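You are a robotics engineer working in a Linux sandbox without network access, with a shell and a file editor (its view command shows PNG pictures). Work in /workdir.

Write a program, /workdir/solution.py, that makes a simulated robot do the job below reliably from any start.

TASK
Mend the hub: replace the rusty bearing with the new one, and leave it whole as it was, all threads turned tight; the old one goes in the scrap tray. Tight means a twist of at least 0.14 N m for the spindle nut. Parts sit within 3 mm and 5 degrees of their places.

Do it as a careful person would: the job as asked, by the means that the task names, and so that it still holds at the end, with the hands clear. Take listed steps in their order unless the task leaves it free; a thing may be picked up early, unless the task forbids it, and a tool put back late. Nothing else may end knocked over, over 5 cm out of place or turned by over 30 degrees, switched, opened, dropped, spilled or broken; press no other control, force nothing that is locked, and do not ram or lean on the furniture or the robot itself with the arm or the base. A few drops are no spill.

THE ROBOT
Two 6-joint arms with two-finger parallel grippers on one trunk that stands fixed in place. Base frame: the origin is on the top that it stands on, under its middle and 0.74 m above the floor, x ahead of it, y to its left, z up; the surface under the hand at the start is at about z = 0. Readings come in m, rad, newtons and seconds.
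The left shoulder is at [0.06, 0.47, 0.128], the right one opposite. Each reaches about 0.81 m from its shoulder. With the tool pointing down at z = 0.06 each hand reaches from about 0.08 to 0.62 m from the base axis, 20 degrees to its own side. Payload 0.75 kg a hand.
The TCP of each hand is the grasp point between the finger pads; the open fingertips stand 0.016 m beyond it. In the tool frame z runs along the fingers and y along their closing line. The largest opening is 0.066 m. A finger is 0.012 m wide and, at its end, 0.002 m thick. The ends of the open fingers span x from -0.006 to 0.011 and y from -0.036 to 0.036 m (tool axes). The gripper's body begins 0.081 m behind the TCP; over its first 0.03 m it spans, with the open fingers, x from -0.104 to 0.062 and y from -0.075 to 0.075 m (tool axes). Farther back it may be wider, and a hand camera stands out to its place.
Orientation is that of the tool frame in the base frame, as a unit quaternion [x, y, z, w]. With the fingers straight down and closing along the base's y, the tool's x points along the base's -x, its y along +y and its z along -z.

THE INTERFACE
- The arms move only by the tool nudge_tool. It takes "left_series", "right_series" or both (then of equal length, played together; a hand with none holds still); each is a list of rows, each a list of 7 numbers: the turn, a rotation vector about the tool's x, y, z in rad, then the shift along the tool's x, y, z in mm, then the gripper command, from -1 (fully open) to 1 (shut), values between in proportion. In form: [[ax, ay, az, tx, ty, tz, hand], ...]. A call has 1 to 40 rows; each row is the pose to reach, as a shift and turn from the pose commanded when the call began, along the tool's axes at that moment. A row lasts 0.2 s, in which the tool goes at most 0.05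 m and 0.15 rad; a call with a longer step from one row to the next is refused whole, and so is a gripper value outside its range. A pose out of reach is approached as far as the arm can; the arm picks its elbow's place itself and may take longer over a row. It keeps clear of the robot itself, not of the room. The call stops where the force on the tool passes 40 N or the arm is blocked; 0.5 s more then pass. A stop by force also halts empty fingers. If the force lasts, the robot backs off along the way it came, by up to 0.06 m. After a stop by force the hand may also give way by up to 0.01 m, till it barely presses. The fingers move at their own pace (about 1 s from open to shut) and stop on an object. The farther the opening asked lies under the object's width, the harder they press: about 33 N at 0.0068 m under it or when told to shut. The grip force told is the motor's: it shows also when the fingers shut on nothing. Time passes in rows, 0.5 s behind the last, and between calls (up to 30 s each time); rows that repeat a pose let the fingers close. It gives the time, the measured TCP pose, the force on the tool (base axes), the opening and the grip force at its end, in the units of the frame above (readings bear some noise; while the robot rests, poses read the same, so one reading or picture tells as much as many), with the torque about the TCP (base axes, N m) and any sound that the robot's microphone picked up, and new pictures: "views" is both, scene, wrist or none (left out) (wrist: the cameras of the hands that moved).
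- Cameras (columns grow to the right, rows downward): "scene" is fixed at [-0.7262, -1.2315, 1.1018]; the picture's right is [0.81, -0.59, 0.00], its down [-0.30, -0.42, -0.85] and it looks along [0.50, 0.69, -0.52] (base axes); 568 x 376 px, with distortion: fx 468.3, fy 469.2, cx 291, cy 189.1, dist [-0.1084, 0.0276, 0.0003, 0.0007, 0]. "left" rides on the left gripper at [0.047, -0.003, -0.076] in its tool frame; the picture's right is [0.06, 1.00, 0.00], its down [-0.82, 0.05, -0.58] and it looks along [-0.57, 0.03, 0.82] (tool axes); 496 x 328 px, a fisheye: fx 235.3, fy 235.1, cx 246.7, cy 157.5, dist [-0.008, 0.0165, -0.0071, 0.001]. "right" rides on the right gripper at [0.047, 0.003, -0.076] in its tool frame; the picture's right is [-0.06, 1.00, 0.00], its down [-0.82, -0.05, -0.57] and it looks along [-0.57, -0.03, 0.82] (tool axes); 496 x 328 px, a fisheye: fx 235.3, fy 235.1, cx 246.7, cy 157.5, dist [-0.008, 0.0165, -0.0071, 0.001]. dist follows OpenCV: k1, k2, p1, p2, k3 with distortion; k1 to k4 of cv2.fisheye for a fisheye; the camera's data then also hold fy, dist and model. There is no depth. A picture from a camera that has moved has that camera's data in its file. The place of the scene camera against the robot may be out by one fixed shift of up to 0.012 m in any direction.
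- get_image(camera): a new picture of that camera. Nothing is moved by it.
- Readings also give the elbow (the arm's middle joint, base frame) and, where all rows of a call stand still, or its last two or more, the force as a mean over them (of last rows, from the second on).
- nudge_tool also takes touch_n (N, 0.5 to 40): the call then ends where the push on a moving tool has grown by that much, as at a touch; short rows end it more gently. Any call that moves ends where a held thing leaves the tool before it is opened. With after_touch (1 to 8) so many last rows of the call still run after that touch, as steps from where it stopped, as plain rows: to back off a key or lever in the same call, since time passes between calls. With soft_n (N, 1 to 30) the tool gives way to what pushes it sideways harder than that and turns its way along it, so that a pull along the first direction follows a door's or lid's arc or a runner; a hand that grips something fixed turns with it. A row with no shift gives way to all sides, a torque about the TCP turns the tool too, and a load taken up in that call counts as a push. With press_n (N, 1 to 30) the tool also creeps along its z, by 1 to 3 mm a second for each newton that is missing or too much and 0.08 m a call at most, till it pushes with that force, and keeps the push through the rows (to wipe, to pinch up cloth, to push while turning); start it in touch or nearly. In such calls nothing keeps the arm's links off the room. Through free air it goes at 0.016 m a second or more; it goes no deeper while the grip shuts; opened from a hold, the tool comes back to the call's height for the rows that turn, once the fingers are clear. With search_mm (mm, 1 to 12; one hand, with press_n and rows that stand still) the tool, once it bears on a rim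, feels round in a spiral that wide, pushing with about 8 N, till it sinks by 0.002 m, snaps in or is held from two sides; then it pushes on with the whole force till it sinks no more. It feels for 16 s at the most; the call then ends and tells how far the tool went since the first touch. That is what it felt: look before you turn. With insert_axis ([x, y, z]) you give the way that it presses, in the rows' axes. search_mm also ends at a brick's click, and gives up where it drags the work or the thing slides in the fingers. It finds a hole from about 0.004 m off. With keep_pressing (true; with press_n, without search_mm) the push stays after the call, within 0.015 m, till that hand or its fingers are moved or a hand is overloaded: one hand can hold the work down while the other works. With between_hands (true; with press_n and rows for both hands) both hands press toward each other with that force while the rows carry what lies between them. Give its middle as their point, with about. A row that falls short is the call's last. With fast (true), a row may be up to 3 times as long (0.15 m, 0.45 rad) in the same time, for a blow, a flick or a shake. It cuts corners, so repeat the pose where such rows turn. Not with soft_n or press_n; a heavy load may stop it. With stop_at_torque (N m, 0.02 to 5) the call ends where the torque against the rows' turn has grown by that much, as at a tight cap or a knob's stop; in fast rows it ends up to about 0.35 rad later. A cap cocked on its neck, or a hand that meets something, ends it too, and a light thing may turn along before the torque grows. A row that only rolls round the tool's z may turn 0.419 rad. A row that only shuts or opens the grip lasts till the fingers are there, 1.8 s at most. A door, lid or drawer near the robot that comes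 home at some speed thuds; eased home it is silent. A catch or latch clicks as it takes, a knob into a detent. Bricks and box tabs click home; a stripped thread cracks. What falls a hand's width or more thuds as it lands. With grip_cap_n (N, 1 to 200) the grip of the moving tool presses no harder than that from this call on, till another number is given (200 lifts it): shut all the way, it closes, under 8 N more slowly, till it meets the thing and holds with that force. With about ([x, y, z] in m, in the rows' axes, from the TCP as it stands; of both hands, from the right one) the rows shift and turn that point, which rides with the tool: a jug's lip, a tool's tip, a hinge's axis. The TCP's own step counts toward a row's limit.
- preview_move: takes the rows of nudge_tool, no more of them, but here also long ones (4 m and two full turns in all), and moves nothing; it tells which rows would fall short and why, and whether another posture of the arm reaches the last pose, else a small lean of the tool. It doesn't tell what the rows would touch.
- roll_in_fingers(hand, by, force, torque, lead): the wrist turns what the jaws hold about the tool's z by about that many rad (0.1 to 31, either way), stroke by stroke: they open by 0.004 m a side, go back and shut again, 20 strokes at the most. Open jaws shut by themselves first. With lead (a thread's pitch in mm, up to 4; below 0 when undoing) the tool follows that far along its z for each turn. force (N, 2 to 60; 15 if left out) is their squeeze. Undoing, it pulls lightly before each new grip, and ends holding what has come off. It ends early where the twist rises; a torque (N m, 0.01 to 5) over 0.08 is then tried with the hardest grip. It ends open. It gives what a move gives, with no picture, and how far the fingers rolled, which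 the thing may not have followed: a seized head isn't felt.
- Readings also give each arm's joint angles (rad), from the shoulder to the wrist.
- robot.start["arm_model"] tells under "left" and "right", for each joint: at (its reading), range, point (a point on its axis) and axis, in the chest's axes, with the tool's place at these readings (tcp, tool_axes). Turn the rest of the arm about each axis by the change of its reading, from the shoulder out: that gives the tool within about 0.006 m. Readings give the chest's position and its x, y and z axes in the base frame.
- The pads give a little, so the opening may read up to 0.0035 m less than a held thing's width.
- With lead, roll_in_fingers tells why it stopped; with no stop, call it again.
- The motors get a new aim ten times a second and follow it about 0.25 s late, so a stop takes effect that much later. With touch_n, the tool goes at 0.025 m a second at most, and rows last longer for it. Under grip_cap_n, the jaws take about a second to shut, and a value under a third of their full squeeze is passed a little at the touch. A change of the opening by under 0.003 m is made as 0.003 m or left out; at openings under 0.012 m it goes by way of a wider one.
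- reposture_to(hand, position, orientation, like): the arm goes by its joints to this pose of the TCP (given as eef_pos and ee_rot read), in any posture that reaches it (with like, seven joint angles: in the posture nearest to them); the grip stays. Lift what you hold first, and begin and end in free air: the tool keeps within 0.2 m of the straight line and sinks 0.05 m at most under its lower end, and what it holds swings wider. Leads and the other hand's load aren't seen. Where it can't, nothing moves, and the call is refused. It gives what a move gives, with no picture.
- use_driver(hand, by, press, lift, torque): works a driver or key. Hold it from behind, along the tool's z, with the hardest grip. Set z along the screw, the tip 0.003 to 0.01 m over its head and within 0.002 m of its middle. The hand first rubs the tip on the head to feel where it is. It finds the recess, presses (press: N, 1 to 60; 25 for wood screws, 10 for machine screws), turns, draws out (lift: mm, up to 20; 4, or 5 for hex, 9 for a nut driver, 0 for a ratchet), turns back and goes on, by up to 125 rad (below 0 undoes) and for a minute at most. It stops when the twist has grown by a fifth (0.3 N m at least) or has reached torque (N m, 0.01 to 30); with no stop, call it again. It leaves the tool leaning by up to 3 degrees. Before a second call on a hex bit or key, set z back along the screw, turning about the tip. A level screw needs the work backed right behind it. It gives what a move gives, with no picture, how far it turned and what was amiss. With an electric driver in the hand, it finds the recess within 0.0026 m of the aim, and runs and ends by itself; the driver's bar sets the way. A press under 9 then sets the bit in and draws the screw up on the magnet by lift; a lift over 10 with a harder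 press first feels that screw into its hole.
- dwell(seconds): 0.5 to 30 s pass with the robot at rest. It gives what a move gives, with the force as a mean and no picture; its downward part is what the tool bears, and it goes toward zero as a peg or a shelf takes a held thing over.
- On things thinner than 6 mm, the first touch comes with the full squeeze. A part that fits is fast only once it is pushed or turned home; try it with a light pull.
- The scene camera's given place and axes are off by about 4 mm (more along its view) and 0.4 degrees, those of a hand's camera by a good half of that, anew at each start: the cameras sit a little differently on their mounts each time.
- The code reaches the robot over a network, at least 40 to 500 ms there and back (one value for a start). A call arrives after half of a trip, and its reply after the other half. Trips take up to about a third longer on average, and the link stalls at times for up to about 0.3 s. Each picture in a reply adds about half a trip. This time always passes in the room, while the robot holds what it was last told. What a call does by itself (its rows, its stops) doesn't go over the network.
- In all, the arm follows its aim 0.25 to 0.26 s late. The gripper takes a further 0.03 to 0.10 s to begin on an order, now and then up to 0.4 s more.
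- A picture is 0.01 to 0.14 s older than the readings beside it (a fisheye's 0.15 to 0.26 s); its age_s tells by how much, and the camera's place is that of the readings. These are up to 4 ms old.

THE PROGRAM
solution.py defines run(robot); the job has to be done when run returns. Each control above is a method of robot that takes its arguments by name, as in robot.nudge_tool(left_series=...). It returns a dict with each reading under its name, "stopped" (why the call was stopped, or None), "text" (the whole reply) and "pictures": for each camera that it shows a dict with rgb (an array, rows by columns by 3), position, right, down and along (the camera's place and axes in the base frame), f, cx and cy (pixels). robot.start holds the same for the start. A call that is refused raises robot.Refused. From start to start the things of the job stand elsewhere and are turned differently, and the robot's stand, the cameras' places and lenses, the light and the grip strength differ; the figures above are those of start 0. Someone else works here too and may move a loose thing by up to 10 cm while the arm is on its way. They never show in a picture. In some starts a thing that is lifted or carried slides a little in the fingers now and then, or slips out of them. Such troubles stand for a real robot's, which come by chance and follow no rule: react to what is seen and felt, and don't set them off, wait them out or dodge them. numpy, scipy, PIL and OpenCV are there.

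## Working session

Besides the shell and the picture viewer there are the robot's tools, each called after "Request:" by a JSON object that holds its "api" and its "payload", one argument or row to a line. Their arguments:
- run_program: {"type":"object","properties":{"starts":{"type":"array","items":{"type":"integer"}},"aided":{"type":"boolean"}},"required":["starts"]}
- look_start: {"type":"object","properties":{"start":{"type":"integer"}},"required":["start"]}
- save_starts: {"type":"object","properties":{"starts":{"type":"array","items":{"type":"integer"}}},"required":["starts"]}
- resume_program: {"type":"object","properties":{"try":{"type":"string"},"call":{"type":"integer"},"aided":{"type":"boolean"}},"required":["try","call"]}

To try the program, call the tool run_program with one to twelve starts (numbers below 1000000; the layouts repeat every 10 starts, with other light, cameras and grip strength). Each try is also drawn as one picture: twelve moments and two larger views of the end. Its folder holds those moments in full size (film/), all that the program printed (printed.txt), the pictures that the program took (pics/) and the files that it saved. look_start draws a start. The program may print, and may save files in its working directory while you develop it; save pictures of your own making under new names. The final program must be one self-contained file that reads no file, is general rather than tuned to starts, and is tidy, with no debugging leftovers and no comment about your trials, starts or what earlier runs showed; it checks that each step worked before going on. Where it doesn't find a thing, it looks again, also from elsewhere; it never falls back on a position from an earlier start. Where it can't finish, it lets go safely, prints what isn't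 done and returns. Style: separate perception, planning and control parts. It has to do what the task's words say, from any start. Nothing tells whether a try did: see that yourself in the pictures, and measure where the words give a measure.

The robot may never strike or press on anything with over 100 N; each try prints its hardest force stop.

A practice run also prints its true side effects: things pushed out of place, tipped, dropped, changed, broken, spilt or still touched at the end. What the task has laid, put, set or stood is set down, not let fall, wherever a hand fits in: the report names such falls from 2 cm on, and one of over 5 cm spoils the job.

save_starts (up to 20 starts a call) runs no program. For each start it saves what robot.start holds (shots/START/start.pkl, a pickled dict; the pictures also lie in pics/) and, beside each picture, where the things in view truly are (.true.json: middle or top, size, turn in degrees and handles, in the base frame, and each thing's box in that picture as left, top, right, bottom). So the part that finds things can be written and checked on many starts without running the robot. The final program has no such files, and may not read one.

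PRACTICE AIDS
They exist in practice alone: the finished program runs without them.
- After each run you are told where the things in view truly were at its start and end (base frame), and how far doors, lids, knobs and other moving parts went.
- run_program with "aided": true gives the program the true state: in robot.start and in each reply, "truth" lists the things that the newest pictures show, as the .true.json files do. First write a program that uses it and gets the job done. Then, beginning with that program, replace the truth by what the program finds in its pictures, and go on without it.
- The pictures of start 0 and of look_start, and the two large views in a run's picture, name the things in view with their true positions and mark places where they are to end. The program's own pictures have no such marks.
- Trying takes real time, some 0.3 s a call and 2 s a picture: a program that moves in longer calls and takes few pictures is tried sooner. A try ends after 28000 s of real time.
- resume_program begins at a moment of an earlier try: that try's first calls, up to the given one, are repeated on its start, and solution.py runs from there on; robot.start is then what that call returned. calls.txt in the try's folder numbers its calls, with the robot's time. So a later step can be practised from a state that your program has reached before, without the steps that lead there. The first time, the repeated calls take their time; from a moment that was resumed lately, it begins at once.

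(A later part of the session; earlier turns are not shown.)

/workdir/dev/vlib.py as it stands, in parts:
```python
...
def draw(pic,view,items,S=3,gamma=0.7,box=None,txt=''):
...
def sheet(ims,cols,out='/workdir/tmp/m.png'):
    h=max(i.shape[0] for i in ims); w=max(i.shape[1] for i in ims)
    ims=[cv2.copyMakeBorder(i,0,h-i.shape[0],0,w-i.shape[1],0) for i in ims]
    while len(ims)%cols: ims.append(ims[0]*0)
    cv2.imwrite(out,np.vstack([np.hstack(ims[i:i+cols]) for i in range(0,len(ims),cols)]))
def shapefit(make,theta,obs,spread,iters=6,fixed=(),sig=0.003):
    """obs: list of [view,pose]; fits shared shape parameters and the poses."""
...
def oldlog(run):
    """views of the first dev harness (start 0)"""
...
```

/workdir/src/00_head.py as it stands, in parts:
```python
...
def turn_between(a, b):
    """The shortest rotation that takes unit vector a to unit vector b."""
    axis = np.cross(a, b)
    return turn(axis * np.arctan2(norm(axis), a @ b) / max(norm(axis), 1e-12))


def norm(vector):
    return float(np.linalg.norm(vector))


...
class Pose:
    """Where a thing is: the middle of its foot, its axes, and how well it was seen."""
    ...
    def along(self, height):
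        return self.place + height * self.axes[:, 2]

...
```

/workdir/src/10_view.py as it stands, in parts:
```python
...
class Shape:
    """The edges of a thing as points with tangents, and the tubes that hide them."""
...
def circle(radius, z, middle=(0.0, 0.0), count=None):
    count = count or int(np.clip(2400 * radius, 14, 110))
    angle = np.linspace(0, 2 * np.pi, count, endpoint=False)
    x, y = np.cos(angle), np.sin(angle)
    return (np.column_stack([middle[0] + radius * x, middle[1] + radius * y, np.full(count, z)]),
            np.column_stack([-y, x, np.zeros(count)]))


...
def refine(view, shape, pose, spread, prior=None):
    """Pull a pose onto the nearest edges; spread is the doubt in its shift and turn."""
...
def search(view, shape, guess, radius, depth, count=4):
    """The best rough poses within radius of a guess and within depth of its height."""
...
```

```bash
cd /workdir; cat dev/vlib.py dev/base.py dev/kin.py dev/two.py dev/roll.py dev/mk.sh dev/last.sh
```

```text
import sys,json,glob,pickle,os
for f in sorted(glob.glob('/workdir/src/[01]*.py')): exec(open(f).read())
np.set_printoptions(precision=4, suppress=True, linewidth=200)
def loadpic(f):
    d=json.load(open(f[:-4]+'.json')); d['rgb']=cv2.imread(f)[:,:,::-1].copy(); return d
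def draw(pic,view,items,S=3,gamma=0.7,box=None,txt=''):
    im=(255*(pic['rgb'][:,:,::-1]/255.)**gamma).astype(np.uint8).copy()
    im[view.usable<0.5]=im[view.usable<0.5]*0.7+np.array([50,0,0])
    im=cv2.resize(im,None,fx=S,fy=S,interpolation=cv2.INTER_CUBIC); allp=[]
    for shape,pose in items:
        _,px,n=outline_in(view,shape,pose); off,w=nearest_edges(view,px,n,2.); allp.append(px)
        for u,o,ww in zip(px,off,w):
            if np.abs(u).max()<3000: cv2.circle(im,tuple(int(round((v+.5)*S-.5)) for v in u),1,(0,255,0) if ww>0.3 and abs(o)<0.9 else (0,0,255),-1 if S>2 else 0)
    if box is not None:
        c=(np.vstack(allp).min(0)+np.vstack(allp).max(0))/2; h,w_=pic['rgb'].shape[:2]
        x=int(np.clip(c[0]-box/2,0,w_-box)); y=int(np.clip(c[1]-box/2,0,h-box)); im=im[int(y*S):int(y*S)+int(box*S),int(x*S):int(x*S)+int(box*S)].copy()
    cv2.putText(im,txt,(3,14),0,0.45,(0,255,255),1)
    return im
def sheet(ims,cols,out='/workdir/tmp/m.png'):
    h=max(i.shape[0] for i in ims); w=max(i.shape[1] for i in ims)
    ims=[cv2.copyMakeBorder(i,0,h-i.shape[0],0,w-i.shape[1],0) for i in ims]
    while len(ims)%cols: ims.append(ims[0]*0)
    cv2.imwrite(out,np.vstack([np.hstack(ims[i:i+cols]) for i in range(0,len(ims),cols)]))
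def shapefit(make,theta,obs,spread,iters=6,fixed=(),sig=0.003):
    """obs: list of [view,pose]; fits shared shape parameters and the poses."""
    from scipy.optimize import least_squares
    names=[k for k in theta if k not in fixed]; th0=dict(theta); priors=[p for v,p in obs]
    for it in range(iters):
        sh=make(**theta); data=[]
        for v,p in obs:
            seen=sh.visible((v.camera.place-p.place)@p.axes); _,px,n=outline_in(v,sh,p); off,w=nearest_edges(v,px,n,3. if it<2 else 2. if it<4 else 1.5)
            data.append((seen,px+off[:,None]*n,n,np.sqrt(w)))
        def res(x):
            s=make(**{**theta,**{k:theta[k]+x[i]*1e-3 for i,k in enumerate(names)}}); out=[[(theta[k]+x[i]*1e-3-th0[k])/sig for i,k in enumerate(names)]]
            for j,((v,p),(seen,tg,n,w)) in enumerate(zip(obs,data)):
                d=x[len(names)+6*j:][:6]*[1e-3,1e-3,1e-3,1e-2,1e-2,1e-2]; q=Pose(p.place+d[:3],turn(d[3:])@p.axes)
                out+=[w*((v.project(q.apply(s.points[seen]))-tg)*n).sum(1), np.r_[q.place-priors[j].place,turn_vector(q.axes@priors[j].axes.T)]/spread*0.5]
            return np.concatenate(out)
        x=least_squares(res,np.zeros(len(names)+6*len(obs)),loss='soft_l1',f_scale=0.5,max_nfev=8,diff_step=None).x
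        theta={**theta,**{k:theta[k]+x[i]*1e-3 for i,k in enumerate(names)}}
        for j,o in enumerate(obs):
            d=x[len(names)+6*j:][:6]*[1e-3,1e-3,1e-3,1e-2,1e-2,1e-2]; o[1]=Pose(o[1].place+d[:3],turn(d[3:])@o[1].axes)
    print({k:round(v,4) for k,v in theta.items()})
    return theta
_M={}
def toolpose(r,side): return Pose(np.array(r[side+'_eef_pos']),Rotation.from_quat(r[side+'_ee_rot']).as_matrix())
def mount0(side,start=0):
    if (side,start) not in _M:
        S=pickle.load(open(f'/workdir/shots/{start}/start.pkl','rb')); t=toolpose(S,side); c=View(S['pictures'][side]).camera
        nom=Pose(t.axes.T@(c.place-t.place),t.axes.T@c.axes); _M[side,start]=(nom,calibrate_mount(S['pictures'][side],nom,0.066))
    return _M[side,start]
def oldlog(run):
    """views of the first dev harness (start 0)"""
    out=[]
    for tag,r in pickle.load(open(f'/workdir/runs/{run}/log.pkl','rb')):
        for side,pic in r['pictures'].items():
            if side=='scene' : continue
            nom,m=mount0(side); c=View(pic).camera; Rt=c.axes@nom.axes.T; t=Pose(c.place-Rt@nom.place,Rt)
            v=View(pic,Pose(t.apply(m.place),t.axes@m.axes)); w=r.get(side+'_gripper_width',0.066)
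            for o in finger_outlines(w): v.hide(t.apply(o))
            v.tool=t; v.pic=pic; v.side=side; v.truth={x['name']:x for x in r.get('truth') or [] if 'centre' in x}; out.append(v)
            if len(r['pictures'])>1: break
    return out
import numpy as np, cv2, json, pickle, time
from scipy.spatial.transform import Rotation as Rot
np.set_printoptions(precision=4, suppress=True, linewidth=200)
DOWN = Rot.from_quat([0, 1, 0, 0])
def ori(yaw=0., pitch=0., roll=0.):
    return (Rot.from_euler('z', yaw, degrees=True) * Rot.from_euler('y', -pitch, degrees=True)* Rot.from_euler('x', roll, degrees=True) * DOWN).as_matrix()
LOG=[]
def keep(tag, r):
    LOG.append((tag, {k:v for k,v in r.items()}))
def dump():
    pickle.dump(LOG, open('log.pkl','wb'))
def extra(r): return [l for l in r['text'].split('\n') if not l.startswith(('left_','right_','chest','time','left joints','right joints'))]
def tr(r,*names):
    for t in r.get('truth') or []:
        if 'centre' in t and (any(n in t['name'] for n in names) if names else not any(n in t['name'] for n in ('leaflet','tray'))): print('   T',t['name'],t['centre'],t['size'],'yaw',t['yaw'],'tilt',t['tilt'],t['foot_top_z'])
def rv(R): return Rot.from_matrix(R).as_rotvec()
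MODEL=None
class Arm:
    def __init__(s, robot, side):
        s.robot, s.side = robot, side
        m=robot.start.get('arm_model') or MODEL
        s.K=Kin(m[side],robot.start['chest position'])
        s.take(robot.start); s.s=np.full(6,0.5)
        s.tp,s.tR=s.p.copy(),s.R
        s.g = -1. if s.w>0.064 else 1.
    def take(s, r):
        s.r = r
        if s.side+'_eef_pos' in r:
            s.w = r[s.side+'_gripper_width']; s.F = np.array(r[s.side+'_contact_force']); s.T=np.array(r[s.side+'_torque'])
            s.q = np.array(r[s.side+'_joint angles'])[JOINTS]
            s.p = np.array(r[s.side+'_eef_pos']); s.R=Rot.from_quat(r[s.side+'_ee_rot']).as_matrix()
            s.q = s.K.ik(s.p,s.R,s.q)*0.5+s.q*0.5
        return r
    def band(s,q):
        p,_,_,pts=s.K.chain(q); reach=np.linalg.norm((pts[4]-pts[0])[:2])
        W=np.array([4,12+42*reach,12,4,7,6])/1000.
        lo=np.array([-4,-W[1]*1000+2,-6,8,-5,-5])/1000.
        return lo,W
    def show(s, tag=''):
        print(tag,s.side[0],'p',s.p,'err',((s.p-s.tp)*1000).round(1),np.degrees(rv(s.R@s.tR.T)).round(1),'F',s.F,'T',s.T,'w',s.w,s.r.get(s.side+'_grasp_force'),*extra(s.r))
    def go(s, p=None, R=None, g=None, step=0.03, rstep=0.11, hold=2, n=None, **kw):
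        p = s.tp if p is None else np.array(p, float); R = s.tR if R is None else R
        if g is not None: s.g = g
        s.tp,s.tR=p,R
        p0,R0=s.K.fk(s.q); d=p-p0; w=rv(R@R0.T)
        n = min(int(max(1, np.ceil(np.linalg.norm(d)/step), np.ceil(np.linalg.norm(w)/rstep))),40-hold)
        lo,W=s.band(s.q); cq=s.q+lo+s.s*W; cp,cR=s.K.fk(cq)
        q=s.q.copy(); qa=q.copy(); st=s.s.copy(); rows=[]
        for k in range(1,n+1):
            q=s.K.ik(p0+d*k/n,Rot.from_rotvec(w*k/n).as_matrix()@R0,q)
            mv=np.abs(q-qa)>0.0012
            st[mv]=(q>qa)[mv]; qa[mv]=q[mv]
            lo,W=s.band(q); pk,Rk=s.K.fk(qa+lo+st*W)
            rows.append([*map(float,rv(cR.T@Rk)),*map(float,cR.T@(pk-cp)*1000),float(s.g)])
        rows += [rows[-1]]*hold
        r = s.take(s.robot.nudge_tool(**{s.side+'_series': rows}, **kw)); s.s=st
        if r['stopped']: print('STOPPED', r['stopped'])
        return r
    def fine(s,p=None,R=None,tol=0.0008,n=4,**kw):
        s.go(p,R,**kw)
        for i in range(n):
            if np.linalg.norm(s.p-s.tp)<tol and np.linalg.norm(rv(s.R@s.tR.T))<0.007: break
            s.go()
        return i
    def raw(s,rows,**kw):
        r=s.take(s.robot.nudge_tool(**{s.side+'_series': [[float(x) for x in r] for r in rows]}, **kw))
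        if r['stopped']: print('STOPPED', r['stopped'])
        return r
    def grip(s,g,hold=2,**kw):
        s.g=g; return s.raw([[0]*6+[g]]*hold,**kw)
    def pic(s, tag=''):
        r = s.robot.get_image(camera=s.side)
        keep(tag, {**s.r, **r})
        return r
def gopen(w): return float(np.clip(1-2*w/0.066,-1,1))
import numpy as np
from scipy.spatial.transform import Rotation as Rot
JOINTS=[0,1,3,4,5,6]
class Kin:
    def __init__(s, model, chest):
        s.q0=np.array(model['at'])[JOINTS]; s.pt=np.array(model['point'])[JOINTS]+np.array(chest)
        ax=np.array(model['axis'])[JOINTS]; s.ax=ax/np.linalg.norm(ax,axis=1,keepdims=True)
        s.p0=np.array(model['tcp'])+np.array(chest); s.R0=Rot.from_matrix(np.array(model['tool_axes']).T).as_matrix()
        s.lim=np.array(model['range'])[JOINTS]
    def chain(s,q):
        R=np.eye(3); t=np.zeros(3); pts=[]; axs=[]
        for i in range(6):
            pts.append(R@s.pt[i]+t); axs.append(R@s.ax[i])
            Ri=Rot.from_rotvec(s.ax[i]*(q[i]-s.q0[i])).as_matrix()
            t=R@(s.pt[i]-Ri@s.pt[i])+t; R=R@Ri
        p=R@s.p0+t; pts=np.array(pts); axs=np.array(axs)
        return p,R@s.R0,np.vstack([np.cross(axs,p-pts).T,axs.T]),pts
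    def fk(s,q): return s.chain(q)[:2]
    def ik(s,p,R,q):
        q=np.array(q,float)
        for _ in range(40):
            p1,R1,J,_=s.chain(q); e=np.r_[p-p1,Rot.from_matrix(R@R1.T).as_rotvec()]
            if np.linalg.norm(e)<1e-6: break
            d=np.linalg.solve(J.T@J+1e-6*np.eye(6),J.T@e); q+=d*min(1,0.3/np.abs(d).max())
        return q
def plan(s,p,R,n,hold):
    p = s.tp if p is None else np.array(p, float); R = s.tR if R is None else R
    s.tp,s.tR=p,R
    p0,R0=s.K.fk(s.q); d=p-p0; w=rv(R@R0.T)
    lo,W=s.band(s.q); cq=s.q+lo+s.s*W; cp,cR=s.K.fk(cq)
    q=s.q.copy(); qa=q.copy(); st=s.s.copy(); rows=[]
    for k in range(1,n+1):
        q=s.K.ik(p0+d*k/n,Rot.from_rotvec(w*k/n).as_matrix()@R0,q)
        mv=np.abs(q-qa)>0.0012
        st[mv]=(q>qa)[mv]; qa[mv]=q[mv]
        lo,W=s.band(q); pk,Rk=s.K.fk(qa+lo+st*W)
        rows.append([*map(float,rv(cR.T@Rk)),*map(float,cR.T@(pk-cp)*1000),float(s.g)])
    s.s=st
    return rows+[rows[-1]]*hold
def go2(L,R,pl=None,pr=None,Rl=None,Rr=None,step=0.01,hold=2,**kw):
    d=max(np.linalg.norm((a.tp if p is None else np.array(p))-a.p) for a,p in ((L,pl),(R,pr)))
    n=min(int(np.ceil(d/step)) or 1,40-hold)
    r=L.robot.nudge_tool(left_series=plan(L,pl,Rl,n,hold),right_series=plan(R,pr,Rr,n,hold),**kw)
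    L.take(r); R.take(r)
    if r['stopped']: print('STOPPED',r['stopped'])
    return r
def sh2(L,R,t): print(t,'L',((L.p-L.tp)*1000).round(1),L.F,'R',((R.p-R.tp)*1000).round(1),R.F,'w',L.w,R.w)
def roll(L,a,g=None,hold=2,**kw):
    n=int(np.ceil(abs(a)/0.4)); g=L.g if g is None else g
    rows=[[0,0,a*k/n,0,0,0,g] for k in range(1,n+1)]
    return L.raw(rows+rows[-1:]*hold,**kw)
def sh(L,t): print(t,L.p,'F',L.F,'Tz',L.T[2],'w',L.w,*extra(L.r))
def setdown(L,xy,z0,R=None):
    L.go([*xy,z0+0.012],R); L.go()
    z=z0+0.012
    for i in range(12):
        z-=0.003; L.go([*xy,z],step=0.003,hold=1)
        if L.p[2]-z>0.003 and L.F[2]>11: break
    sh(L,'down')
cd /workdir; cat dev/base.py dev/kin.py dev/model.py "$@" > solution.py
cd /workdir; cd $(ls -d runs/*/ | tail -1); pwd; tail -1 calls.txt; [ -n "$P" ] && cut -c1-230 printed.txt; python3 /workdir/dev/mont.py $(ls pics/*.png | grep -v 000_) "$@"
```

```bash
cd /workdir; cat tmp/f4.py; cat dev/mont.py; cat dev/model.py | cut -c1-600; ls shots/0 shots/0/pics; python3 - <<'E'
import pickle,json
S=pickle.load(open('shots/0/start.pkl','rb'))
print(S.keys()); print(S['text'][:3000])
print({k:(v if k!='rgb' else v.shape) for k,v in S['pictures']['left'].items()})
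print(open('shots/0/pics/000_scene.true.json').read()[:3000])
E
nproc; free -g
```

```text
exec(open('/workdir/dev/vlib.py').read())
TILT=turn_between(np.array([np.sin(.0506),np.sin(.0079),.9987]),UP)
def fix(v):
    if v.side=='left': t=v.tool; v.camera=Pose(t.place+TILT@(v.camera.place-t.place),TILT@v.camera.axes); v.tool=Pose(t.place,TILT@t.axes)
    return v
L={k:[fix(v) for v in oldlog(k+'_start0')] for k in('008','011','012','018','019','025','026','029')}
def cap(r0,z0,r1,z1,r2,z2): return Shape.of(circle(r0,z0,count=60),circle(r1,z1,count=50),circle(r2,z2,count=30),tubes=[(0,r1-.001,0,z1)])
def nut(r,z,ri,zi,r0,z0): return Shape.of(*polygon(6,r,z,7),circle(ri,zi,count=28),*polygon(6,r0,z0,5),tubes=[(ri,.0138,0,z)],period=np.pi/3)
def washer(r,ri): return Shape.of(circle(r,.003,count=44),circle(ri,.003,count=26))
def outer(r,ri): return Shape.of(circle(r,.016,count=48),circle(ri,.016,count=26))
def spacer(r,ri,z,r0): return Shape.of(circle(r,z,count=36),circle(ri,z,count=30),circle(r0,0,count=36),tubes=[(ri,r-.0003,0,z)])
def inner(r,ri,z,r0,z0): return Shape.of(circle(r,z,count=46),circle(ri,z,count=36),circle(r0,z0,count=56),tubes=[(ri,r-.0003,0,z)])
jobs=[(cap,dict(r0=.0255,z0=.005,r1=.0205,z1=.035,r2=.0225,z2=.005),'red grease cap',[('029',-2),('008',0),('008',1),('025',10)],('z1','z2')),
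(nut,dict(r=.0165,z=.016,ri=.009,zi=.016,r0=.0165,z0=0),'spindle nut',[('029',3),('029',4),('012',0),('025',10),('011',3),('008',3)],('zi','z0')),
(washer,dict(r=.016,ri=.0098),'spindle washer',[('019',0),('025',10),('018',-2),('012',1)],()),
(outer,dict(r=.019,ri=.0105),'small outer bearing',[('019',1),('019',2),('025',4),('025',0)],()),
(spacer,dict(r=.0125,ri=.0102,z=.029,r0=.0125),'bearing spacer',[('025',10),('025',9),('025',5),('025',7)],('z',)),
(inner,dict(r=.018,ri=.0138,z=.016,r0=.0225,z0=.001),'rusty bearing',[('026',3),('026',4),('026',2),('026',5),('026',6),('025',11)],('z','z0'))]
ims=[]
for make,th,name,which,fixed in jobs:
    obs=[]
    for run,i in which:
        v=L[run][i]
        if name not in v.truth or v.side!='left': print('skip',name,run,i); continue
        t=v.truth[name]; g=Pose(np.array(t['centre'])+[-.0025,.002,-t['size'][2]/2]); sh=make(**th); sp=np.array([.003,.003,.001,.01,.01,.3])
        if sh.period: g=best_spin(v,sh,search(v,Shape.of(circle(.009,.016)),g,0.004,0)[0])
        q=search(v,sh,g,0.005,0.0)[0]
        obs.append([v,q])
    th=shapefit(make,th,obs,sp,fixed=fixed,sig=0.0015)
    for v,q in obs:
        q=refine(v,make(**th),q,np.array([.005]*3+[.01,.01,.3])); t=v.truth[name]; print('  ',name,((q.along(t['size'][2]/2)-t['centre'])*1000).round(1),round(q.score,2),round(np.degrees(q.yaw)),t['yaw'])
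        ims.append(draw(v.pic,v,[(make(**th),q)],S=2,box=104))
sheet(ims,7)
import sys, cv2, numpy as np, os
def mont(files, out, cols=3, scale=1., rot=False, crop=None):
    ims=[]
    for f in files:
        im=cv2.imread(f) if isinstance(f,str) else f
        if crop: im=im[crop[1]:crop[3],crop[0]:crop[2]]
        if rot: im=im[::-1,::-1]
        im=cv2.resize(im,None,fx=scale,fy=scale,interpolation=cv2.INTER_CUBIC)
        if isinstance(f,str): cv2.putText(im,os.path.basename(f)[:-4],(3,14),0,0.5,(0,255,255),1)
        ims.append(im)
    h=max(i.shape[0] for i in ims); w=max(i.shape[1] for i in ims)
    ims=[cv2.copyMakeBorder(i,0,h-i.shape[0],0,w-i.shape[1],0) for i in ims]
    while len(ims)%cols: ims.append(ims[0]*0)
    cv2.imwrite(out,np.vstack([np.hstack(ims[i:i+cols]) for i in range(0,len(ims),cols)]))
if __name__=='__main__':
    import argparse
    a=argparse.ArgumentParser(); a.add_argument('files',nargs='+'); a.add_argument('-o',default='/workdir/tmp/m.png'); a.add_argument('-c',type=int,default=3); a.add_argument('-s',type=float,default=1); a.add_argument('-r',action='store_true'); a.add_argument('--crop',type=int,nargs=4)
    a=a.parse_args(); mont(a.files,a.o,a.c,a.s,a.r,a.crop)
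MODEL={'left': {'at': [0.63984, -0.16371, 0.00017, 1.53257, 0.00035, 1.77954, 0.63844], 'range': [[-3.05433, 3.05433], [-1.81514, 1.22173], [0.0, 0.0], [0.03491, 3.10669], [-3.05433, 3.05433], [-1.8326, 2.19911], [-3.05433, 3.05433]], 'point': [[0.06, 0.47, -0.048], [0.06, 0.47, 0.0], [0.06, 0.47, 0.0], [0.0679, 0.4641, 0.3057], [0.2251, 0.3471, 0.3459], [0.3037, 0.2886, 0.3659], [0.3031, 0.289, 0.2612]], 'axis': [[0.0, 0.0, -1.0], [0.5971, 0.8022, 0.0], [0.0, 0.0, 0.0], [0.5971, 0.8022, 0.0], [-0.7859, 0.5849, -0.2006], [0.5971, 0.8021, -0.0004], [0.0056, -0.0038, 1.0]], 'slides': [False, Fal
shots/0:
pics
start.pkl

shots/0/pics:
000_left.json
000_left.png
000_left.true.json
000_right.json
000_right.png
000_right.true.json
000_scene.json
000_scene.png
000_scene.true.json
dict_keys(['stopped', 'text', 'time_s', 'left_eef_pos', 'left_ee_rot', 'left_contact_force', 'left_torque', 'left_gripper_width', 'left_grasp_force', 'left_joint angles', 'left_elbow', 'right_eef_pos', 'right_ee_rot', 'right_contact_force', 'right_torque', 'right_gripper_width', 'right_grasp_force', 'right_joint angles', 'right_elbow', 'chest position', 'chest axes', 'pictures', 'arm_model'])
time_s: 0.0
left_eef_pos: [0.3026, 0.2894, 0.2942]
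left_ee_rot: [0.0, 1.0, 0.002, -0.003]
left_contact_force: [-0.4, -0.2, -0.2]
left_torque: [-0.04, 0.0, 0.01]
left_gripper_width: 0.066
left_grasp_force: 0.1
left_joint angles: [0.641, -0.164, 0.0, 1.532, 0.0, 1.78, 0.639]
left_elbow: [0.068, 0.464, 0.4339]
right_eef_pos: [0.3002, -0.4702, 0.3267]
right_ee_rot: [0.0, 1.0, -0.001, -0.003]
right_contact_force: [-0.1, -0.2, -0.7]
right_torque: [-0.02, -0.03, -0.02]
right_gripper_width: 0.066
right_grasp_force: 0.1
right_joint angles: [0.002, -0.337, 0.0, 1.583, -0.002, 1.902, 0.0]
right_elbow: [0.017, -0.4699, 0.431]
chest position: [-0.0001, 0.0, 0.1278]
chest axes: [[1.0, 0.0, 0.0], [0.0, 1.0, 0.0], [0.0, 0.0, 1.0]]
{'position': array([0.2556, 0.2859, 0.3697]), 'right': array([-0.0591,  0.9982,  0.005 ]), 'down': array([0.8196, 0.0456, 0.5711]), 'along': array([ 0.5699,  0.038 , -0.8208]), 'f': 235.3, 'cx': 246.7, 'cy': 157.5, 'fy': 235.1, 'dist': array([-0.008 ,  0.0165, -0.0071,  0.001 ]), 'model': 'fisheye', 'age_s': 0.223, 'rgb': (328, 496, 3)}
{"time_s": 0.0, "things": [{"name": "new bearing", "centre": [0.151, -0.19, 0.008], "size": [0.045, 0.045, 0.016], "yaw": 143.0, "tilt": 0, "foot_top_z": [0.0, 0.016], "box": [309, 248, 322, 257]}, {"name": "four-stud hub", "centre": [0.14, 0.05, 0.076], "size": [0.126, 0.126, 0.072], "yaw": -90.0, "tilt": 0, "foot_top_z": [0.04, 0.112], "box": [260, 200, 292, 221]}, {"name": "red grease cap", "centre": [0.14, 0.05, 0.125], "size": [0.051, 0.051, 0.035], "yaw": -90.0, "tilt": 0, "foot_top_z": [0.107, 0.142], "box": [269, 192, 282, 204]}, {"name": "scrap tray", "top": [0.054, 0.26, 0.004], "size": [0.128, 0.098], "yaw": -103.0}, {"name": "hub leaflet", "centre": [0.447, 0.123, 0.133], "size": [0.42, 0.193, 0.265], "yaw": -99.0, "tilt": 0, "foot_top_z": [0.0, 0.265], "box": [284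, 119, 369, 216]}, {"name": "scrap tray", "centre": [0.054, 0.26, 0.014], "size": [0.14, 0.11, 0.028], "yaw": -103.0, "tilt": 0, "foot_top_z": [0.0, 0.028], "box": [215, 193, 243, 219]}]}
2
               total        used        free      shared  buff/cache   available
Mem:               3           0           3           0           0           3
Swap:              0           0           0
```

View /workdir/start0/pics/000_scene.png

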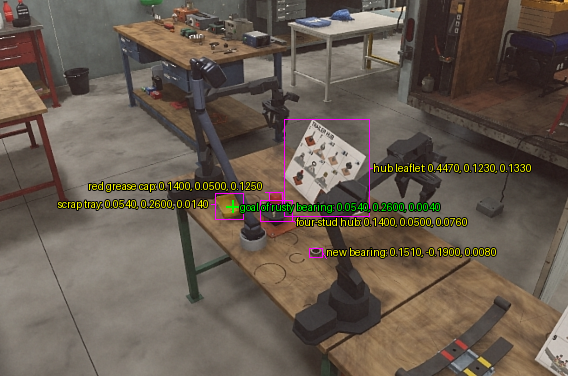

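```bash
cd /workdir; ls runs/029_start0/pics runs/006_start0/pics runs/008_start0/pics runs/005_start0/pics | grep png | tr '\n' ' '; cat > tmp/c1.py <<'E'
exec(open('/workdir/dev/vlib.py').read())
TILT=turn_between(np.array([np.sin(.0506),np.sin(.0079),.9987]),UP)
def fix(v):
    if v.side=='left': t=v.tool; v.camera=Pose(t.place+TILT@(v.camera.place-t.place),TILT@v.camera.axes); v.tool=Pose(t.place,TILT@t.axes)
    return v
ims=[]
for k in('005','006','008','029','025'):
    try: L=[fix(v) for v in oldlog(k+'_start0')]
    except Exception as e: print(k,e); continue
    for i,v in enumerate(L):
        if 'red grease cap' in v.truth and v.side=='left':
            t=v.truth['red grease cap']; d=norm(np.array(t['centre'])-v.camera.place)
            if d<0.22:
                sh=Shape.of(circle(.0257,0,count=8)); print(k,i,d,t['centre'])
                ims.append(draw(v.pic,v,[(sh,Pose(np.array(t['centre'])-[0,0,.0175]))],S=1.5,box=150,txt=f'{k} {i}'))
sheet(ims[:18],6)
E
python3 tmp/c1.py
```

```text
000_left.png 000_right.png 000_scene.png 008_left.png 010_left.png 011_right.png 014_left.png 020_left.png 021_right.png 000_left.png 000_right.png 000_scene.png 000_left.png 000_right.png 000_scene.png 031_left.png 041_left.png 044_left.png 052_left.png 053_right.png 259_left.png 271_left.png 276_left.png 282_left.png 287_left.png 291_left.png 299_left.png 313_left.png 328_left.png 005 0 0.13178685282775993 [0.14, 0.05, 0.125]
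005 1 0.10196543090276176 [0.14, 0.05, 0.125]
005 3 0.1009610102637658 [0.139, 0.05, 0.125]
005 4 0.10120538835555108 [0.138, 0.051, 0.155]
008 0 0.09689560035247817 [0.263, 0.167, 0.018]
029 5 0.14027132738547002 [0.263, 0.167, 0.018]
029 6 0.10265549208636639 [0.141, 0.05, 0.142]
029 7 0.10158801322616826 [0.139, 0.048, 0.125]
025 10 0.20901279427637512 [0.263, 0.167, 0.018]
025 12 0.20475315157415816 [0.263, 0.167, 0.018]
```

View /workdir/tmp/m.png

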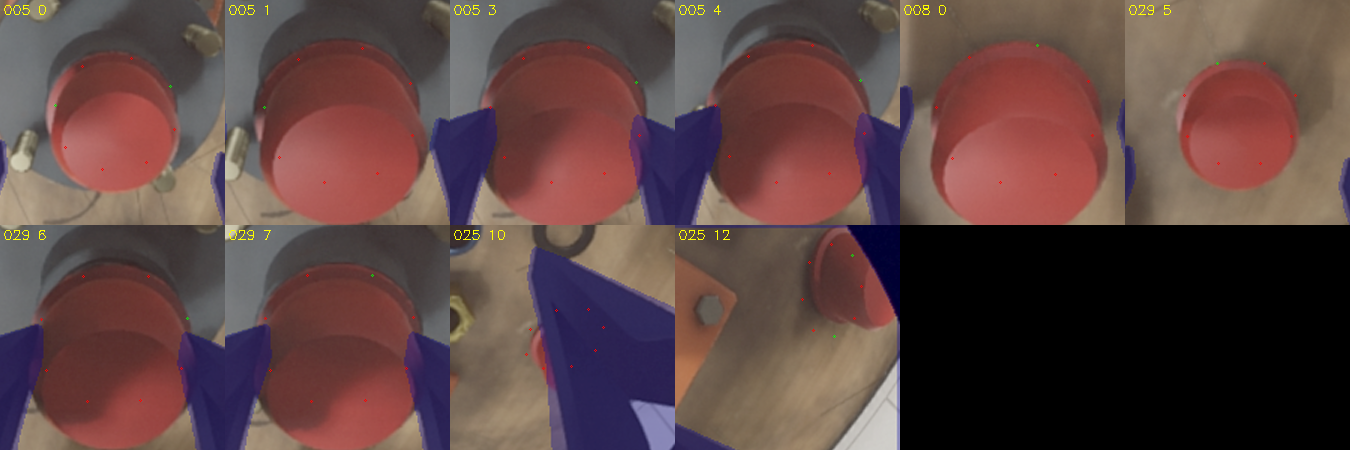

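```bash
cd /workdir; cat > tmp/c2.py <<'E'
exec(open('/workdir/dev/vlib.py').read())
TILT=turn_between(np.array([np.sin(.0506),np.sin(.0079),.9987]),UP)
def fix(v):
    if v.side=='left': t=v.tool; v.camera=Pose(t.place+TILT@(v.camera.place-t.place),TILT@v.camera.axes); v.tool=Pose(t.place,TILT@t.axes)
    return v
L={k:[fix(v) for v in oldlog(k+'_start0')] for k in('005','008','029','025')}
def cap(r0,z0,r1,z1,r2,z2): return Shape.of(circle(r0,z0,count=60),circle(r1,z1,count=50),circle(r2,z2,count=40),tubes=[(0,.0215,0,.028),(0,.016,0,.0349)])
th=dict(r0=.0255,z0=.007,r1=.017,z1=.035,r2=.0225,z2=.008)
obs=[];ims=[]
for run,i in [('005',0),('005',1),('005',3),('008',0),('029',5),('029',6),('025',12)]:
    v=L[run][i]; t=v.truth['red grease cap']; g=Pose(np.array(t['centre'])+[-.0025,.002,-.0175])
    q=search(v,Shape.of(circle(.0255,.007),circle(.017,.035),tubes=[(0,.0215,0,.028)]),g,0.006,0.0)[0]; obs.append([v,q])
th=shapefit(cap,th,obs,np.array([.003,.003,.001,.01,.01,.3]),fixed=('z1',),sig=0.002)
for v,q in obs:
    q=refine(v,cap(**th),q,np.array([.005]*3+[.01,.01,.3])); t=v.truth['red grease cap']; print(((q.along(.0175)-t['centre'])*1000).round(1),round(q.score,2))
    ims.append(draw(v.pic,v,[(cap(**th),q)],S=2,box=150))
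sheet(ims,4)
E
python3 tmp/c2.py
```

```text
{'r0': np.float64(0.0255), 'z0': np.float64(0.008), 'r1': np.float64(0.0178), 'z1': 0.035, 'r2': np.float64(0.0223), 'z2': np.float64(0.0103)}
[-2.9  3.   0.6] 0.73
[-2.7  3.4 -0.5] 0.7
[-2.6  2.9 -0.2] 0.62
[-1.1  2.7 -0.7] 0.69
[-1.8  0.8  0.4] 0.67
[-2.9  3.1 -0.3] 0.68
[-6.9  7.9 -0.7] 0.53
```

View /workdir/tmp/m.png

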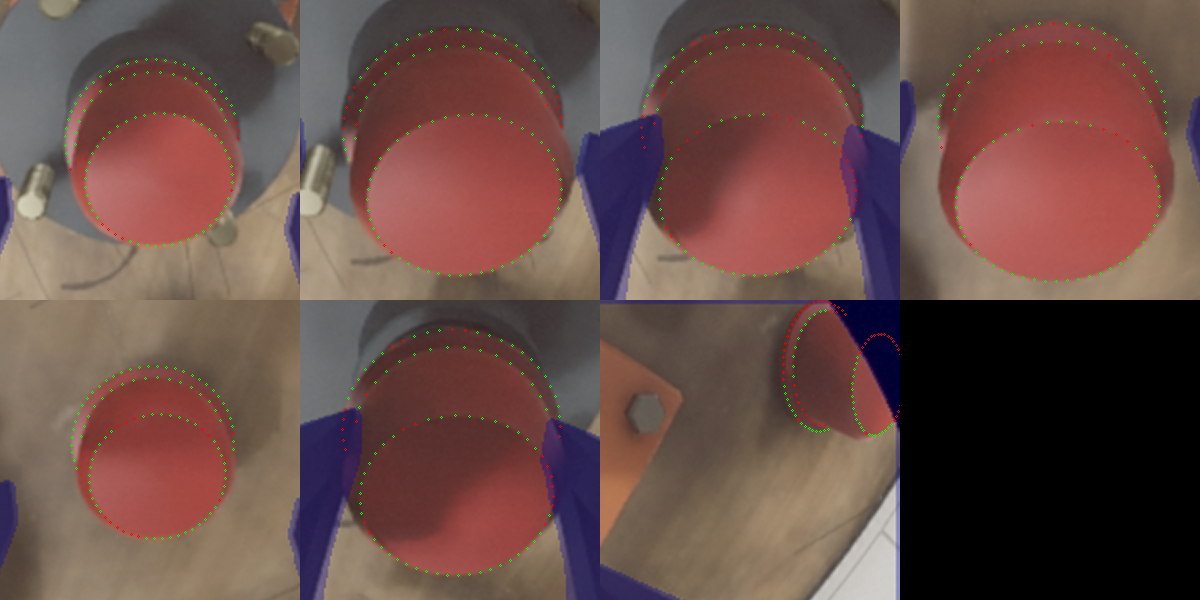

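```bash
cd /workdir; for f in e7 e16 e17 e20 e21 e22; do echo "## $f"; cat dev/$f.py; done; python3 - <<'E'
import pickle,json,glob
for s in range(10):
    S=pickle.load(open(f'/workdir/shots/{s}/start.pkl','rb'))
    th={}
    for f in glob.glob(f'/workdir/shots/{s}/pics/*.true.json'):
        for t in json.load(open(f))['things']:
            if 'centre' in t: th[t['name']]=t
    print(s,S['left_eef_pos'],S['right_eef_pos'],[(k[:9],v['centre'][:2],v['yaw'],v['size'][0]) for k,v in th.items() if 'leaf' in k or 'tray' in k or 'hub' in k])
E
```

```text
## e7
def run(robot):
    L = Arm(robot,'left'); R = Arm(robot,'right')
    z=0.1375
    for i in range(14):
        L.fine([0.1365,0.0525,z], ori(-150),g=gopen(0.045),n=1)
        L.grip(1.)
        r=roll(L,-np.pi); sh(L,'rolled'); p=L.p.copy()
        L.go(L.p+[0,0,0.003],L.R); sh(L,'   pulled')
        tr(L.pic(),'nut')
        if L.p[2]-p[2]>0.0025: 
            L.go(L.p+[0,0,0.004],L.R); sh(L,'   pulled')
            if L.p[2]-p[2]>0.005: break
        L.go(p,L.R)
        L.grip(gopen(0.045))
        roll(L,np.pi); z+=0.00075
    L.go(L.p+[0,0,0.02],L.R); tr(L.pic()); R.pic()
    dump()
## e16
def run(robot):
    L = Arm(robot,'left'); R = Arm(robot,'right'); L.g=R.g=1.
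    Z=np.array([0,0,1.]); pl=L.p.copy(); pr=R.p.copy(); pl[2]=pr[2]=0.105
    u=np.array([.707,.707,0])
    go2(L,R,pl,pr,step=0.003); go2(L,R); R.pic(); L.pic()
    def push(d):
        rows={}
        for a,sg in((L,1),(R,-1)):
            v=a.R.T@(u*sg*d); rows[a.side+'_series']=[[0,0,0,*map(float,v),1.]]*3
        r=robot.nudge_tool(**rows); L.take(r); R.take(r); sh2(L,R,'d%d'%d); print('     gap',round(((L.p-R.p)@u)*1000,1),r['stopped'])
        return r['stopped']
    for d in [-2,-2,-2,-2]:
        push(d)
    R.pic(); L.pic()
    for i,d in enumerate([2]*14):
        if push(d): break
        if i%3==2: R.pic(); L.pic()
    dump()
## e17
def tt(r):
    out=''
    for t in r.get('truth') or []:
        if t['name'] in('four-stud hub','small outer bearing'): out+=' | %s %s tilt %s yaw %s'%(t['name'][:5],t['centre'],t['tilt'],t['yaw'])
    return out
def run(robot):
    L = Arm(robot,'left'); R = Arm(robot,'right'); L.g=R.g=1.
    Z=np.array([0,0,1.]); pl=L.p.copy(); pr=R.p.copy(); L.s[1]=R.s[1]=1
    print(tt(R.pic())); L.pic()
    for h in (0.01,0.02,0.03,0.045):
        go2(L,R,pl+h*Z,pr+h*Z,step=0.004); sh2(L,R,'h'); print(tt(R.pic())); L.pic()
    dump()
## e20
def tt(r,n):
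    for t in r.get('truth') or []:
        if n in t['name'] and 'centre' in t: return '%s tilt %s'%(t['centre'],t['tilt'])
def run(robot):
    L = Arm(robot,'left'); L.g=1.
    def dz(d,k):
        L.raw([[0,0,0,0,0,-d,1]]*2); print('cmd',k,L.p,L.F,L.w,*[e for e in extra(L.r) if 'stops so' not in e])
    z0=L.p[2]; k=0
    for i in range(20):
        k+=2; dz(2,k)
        if L.p[2]>z0+0.012: break
    L.go([0.1376,0.0517,0.085]); print(tt(L.pic(),'rusty')); L.fine([0.1376,0.0517,0.078])
    k=0
    for i in range(30):
        k-=2; dz(-2,k)
        if L.F[2]>33 or L.r['stopped']: break
    print(tt(L.pic(),'rusty'))
    for i in range(25):
        k+=3; dz(3,k)
        if L.p[2]>z0+0.012: break
    dump()
## e21
def tt(r,n):
    for t in r.get('truth') or []:
        if n in t['name'] and 'centre' in t: return '%s tilt %s yaw %s'%(t['centre'],t['tilt'],t['yaw'])
def run(robot):
    L = Arm(robot,'left'); L.g=1.
    print(L.p,tt(L.pic(),'nut'))
    c=np.array([0.1365,0.0525])
    L.fine([*c,0.152],ori(30)); print(L.p,tt(L.pic(),'nut')); z=0.152
    for i in range(10):
        z-=0.002; L.go([*c,z],step=0.002,hold=1)
        if L.p[2]-z>0.002 and L.F[2]>9: break
    sh(L,'on'); print(tt(L.pic(),'nut'))
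    for i in range(15):
        r=roll(L,np.pi,stop_at_torque=0.2); sh(L,'rolled'); print('     ',tt(L.pic(),'nut'))
        if r['stopped']: break
        z=L.p[2]
        L.grip(gopen(0.045)); roll(L,-np.pi); L.fine([*c,z],ori(30),n=1); L.grip(1.)
    dump()
## e22
def tt(r,n):
    for t in r.get('truth') or []:
        if n in t['name'] and 'centre' in t: return '%s tilt %s yaw %s'%(t['centre'],t['tilt'],t['yaw'])
def ex(L): return [e for e in extra(L.r) if 'stops so' not in e]
def run(robot):
    L = Arm(robot,'left'); L.g=1.
    c=np.array([0.137,0.0525])
    L.grip(gopen(0.04)); L.go([*c,0.14],L.R); L.fine([*c,0.133],ori(30),n=2); L.grip(1.); sh(L,'grip')
    for i in range(16):
        roll(L,0.025); print(i,'yaw',round(np.degrees(np.arctan2(-L.R[1,0],-L.R[0,0])),1),'Tz',L.T[2],L.w,ex(L))
        if i%4==3: print(tt(L.pic(),'nut'))
        if L.T[2]>0.9 or L.r['stopped']: break
    L.go(L.p,L.R); L.grip(gopen(0.045)); L.go([*c,0.18],ori(-70)); r=L.pic(); print(tt(r,'nut'),tt(r,'four'))
    L.go([0.26,0.167,0.18],g=-1); L.fine([0.259,0.167,0.07]); L.pic(); L.fine([0.259,0.168,0.026]); L.grip(1.); sh(L,'cap'); L.go([0.259,0.167,0.18]); L.go([*c,0.18]); L.fine([0.1365,0.052,0.15]); print(tt(L.pic(),'cap'))
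    z=0.15
    for i in range(20):
        z-=0.003; L.go([0.1365,0.052,z] if L.F[2]<12 else L.p-[0,0,0.002],step=0.003,hold=1); print(round(z,3),L.p,L.F,L.w,ex(L))
        if L.F[2]>36 or L.r['stopped']: break
    print(tt(L.pic(),'cap'))
    dump()
0 [0.3026, 0.2894, 0.2942] [0.3002, -0.4702, 0.3267] [('four-stud', [0.14, 0.05], -90.0, 0.126), ('hub leafl', [0.447, 0.123], -99.0, 0.42), ('scrap tra', [0.054, 0.26], -103.0, 0.14)]
1 [0.2846, 0.0583, 0.2919] [0.2885, -0.2061, 0.2936] [('four-stud', [0.14, -0.05], -90.0, 0.126), ('hub leafl', [0.416, 0.058], -98.0, 0.42), ('scrap tra', [0.164, 0.168], -91.0, 0.14)]
2 [0.2681, 0.2316, 0.3168] [0.3006, -0.4701, 0.3263] [('four-stud', [0.16, 0.05], 90.0, 0.126)]
3 [0.3272, 0.2615, 0.2937] [0.2834, -0.064, 0.2911] [('four-stud', [0.16, 0.05], 90.0, 0.126), ('scrap tra', [0.024, -0.187], 101.0, 0.14)]
4 [0.2834, 0.3085, 0.335] [0.3006, -0.4698, 0.3261] [('four-stud', [0.14, 0.05], -90.0, 0.126), ('hub leafl', [0.388, 0.146], -81.0, 0.42), ('scrap tra', [0.085, 0.246], -79.0, 0.14)]
5 [0.3279, 0.2595, 0.2934] [0.3004, -0.4701, 0.3263] [('four-stud', [0.14, 0.05], -90.0, 0.126), ('hub leafl', [0.417, 0.171], -105.0, 0.42), ('scrap tra', [0.086, 0.222], -100.0, 0.14)]
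6 [0.2667, 0.3657, 0.3735] [0.3004, -0.4701, 0.326] [('four-stud', [0.14, 0.05], -90.0, 0.126), ('scrap tra', [0.069, 0.278], -91.0, 0.14), ('hub leafl', [0.432, 0.073], -101.0, 0.42)]
7 [0.2787, 0.3626, 0.2944] [0.3003, -0.4701, 0.3261] [('four-stud', [0.14, 0.05], -90.0, 0.126), ('scrap tra', [0.178, 0.32], -70.0, 0.14), ('hub leafl', [0.427, 0.148], -85.0, 0.42)]
8 [0.3176, 0.3354, 0.2942] [0.3003, -0.47, 0.3265] [('four-stud', [0.14, 0.05], -90.0, 0.126), ('scrap tra', [0.139, 0.296], -63.0, 0.14), ('hub leafl', [0.398, 0.047], -101.0, 0.42)]
9 [0.2871, 0.2078, 0.2931] [0.2813, -0.0703, 0.2917] [('four-stud', [0.14, 0.05], -90.0, 0.126), ('hub leafl', [0.393, 0.109], -90.0, 0.42), ('scrap tra', [0.193, 0.287], -74.0, 0.14)]
```

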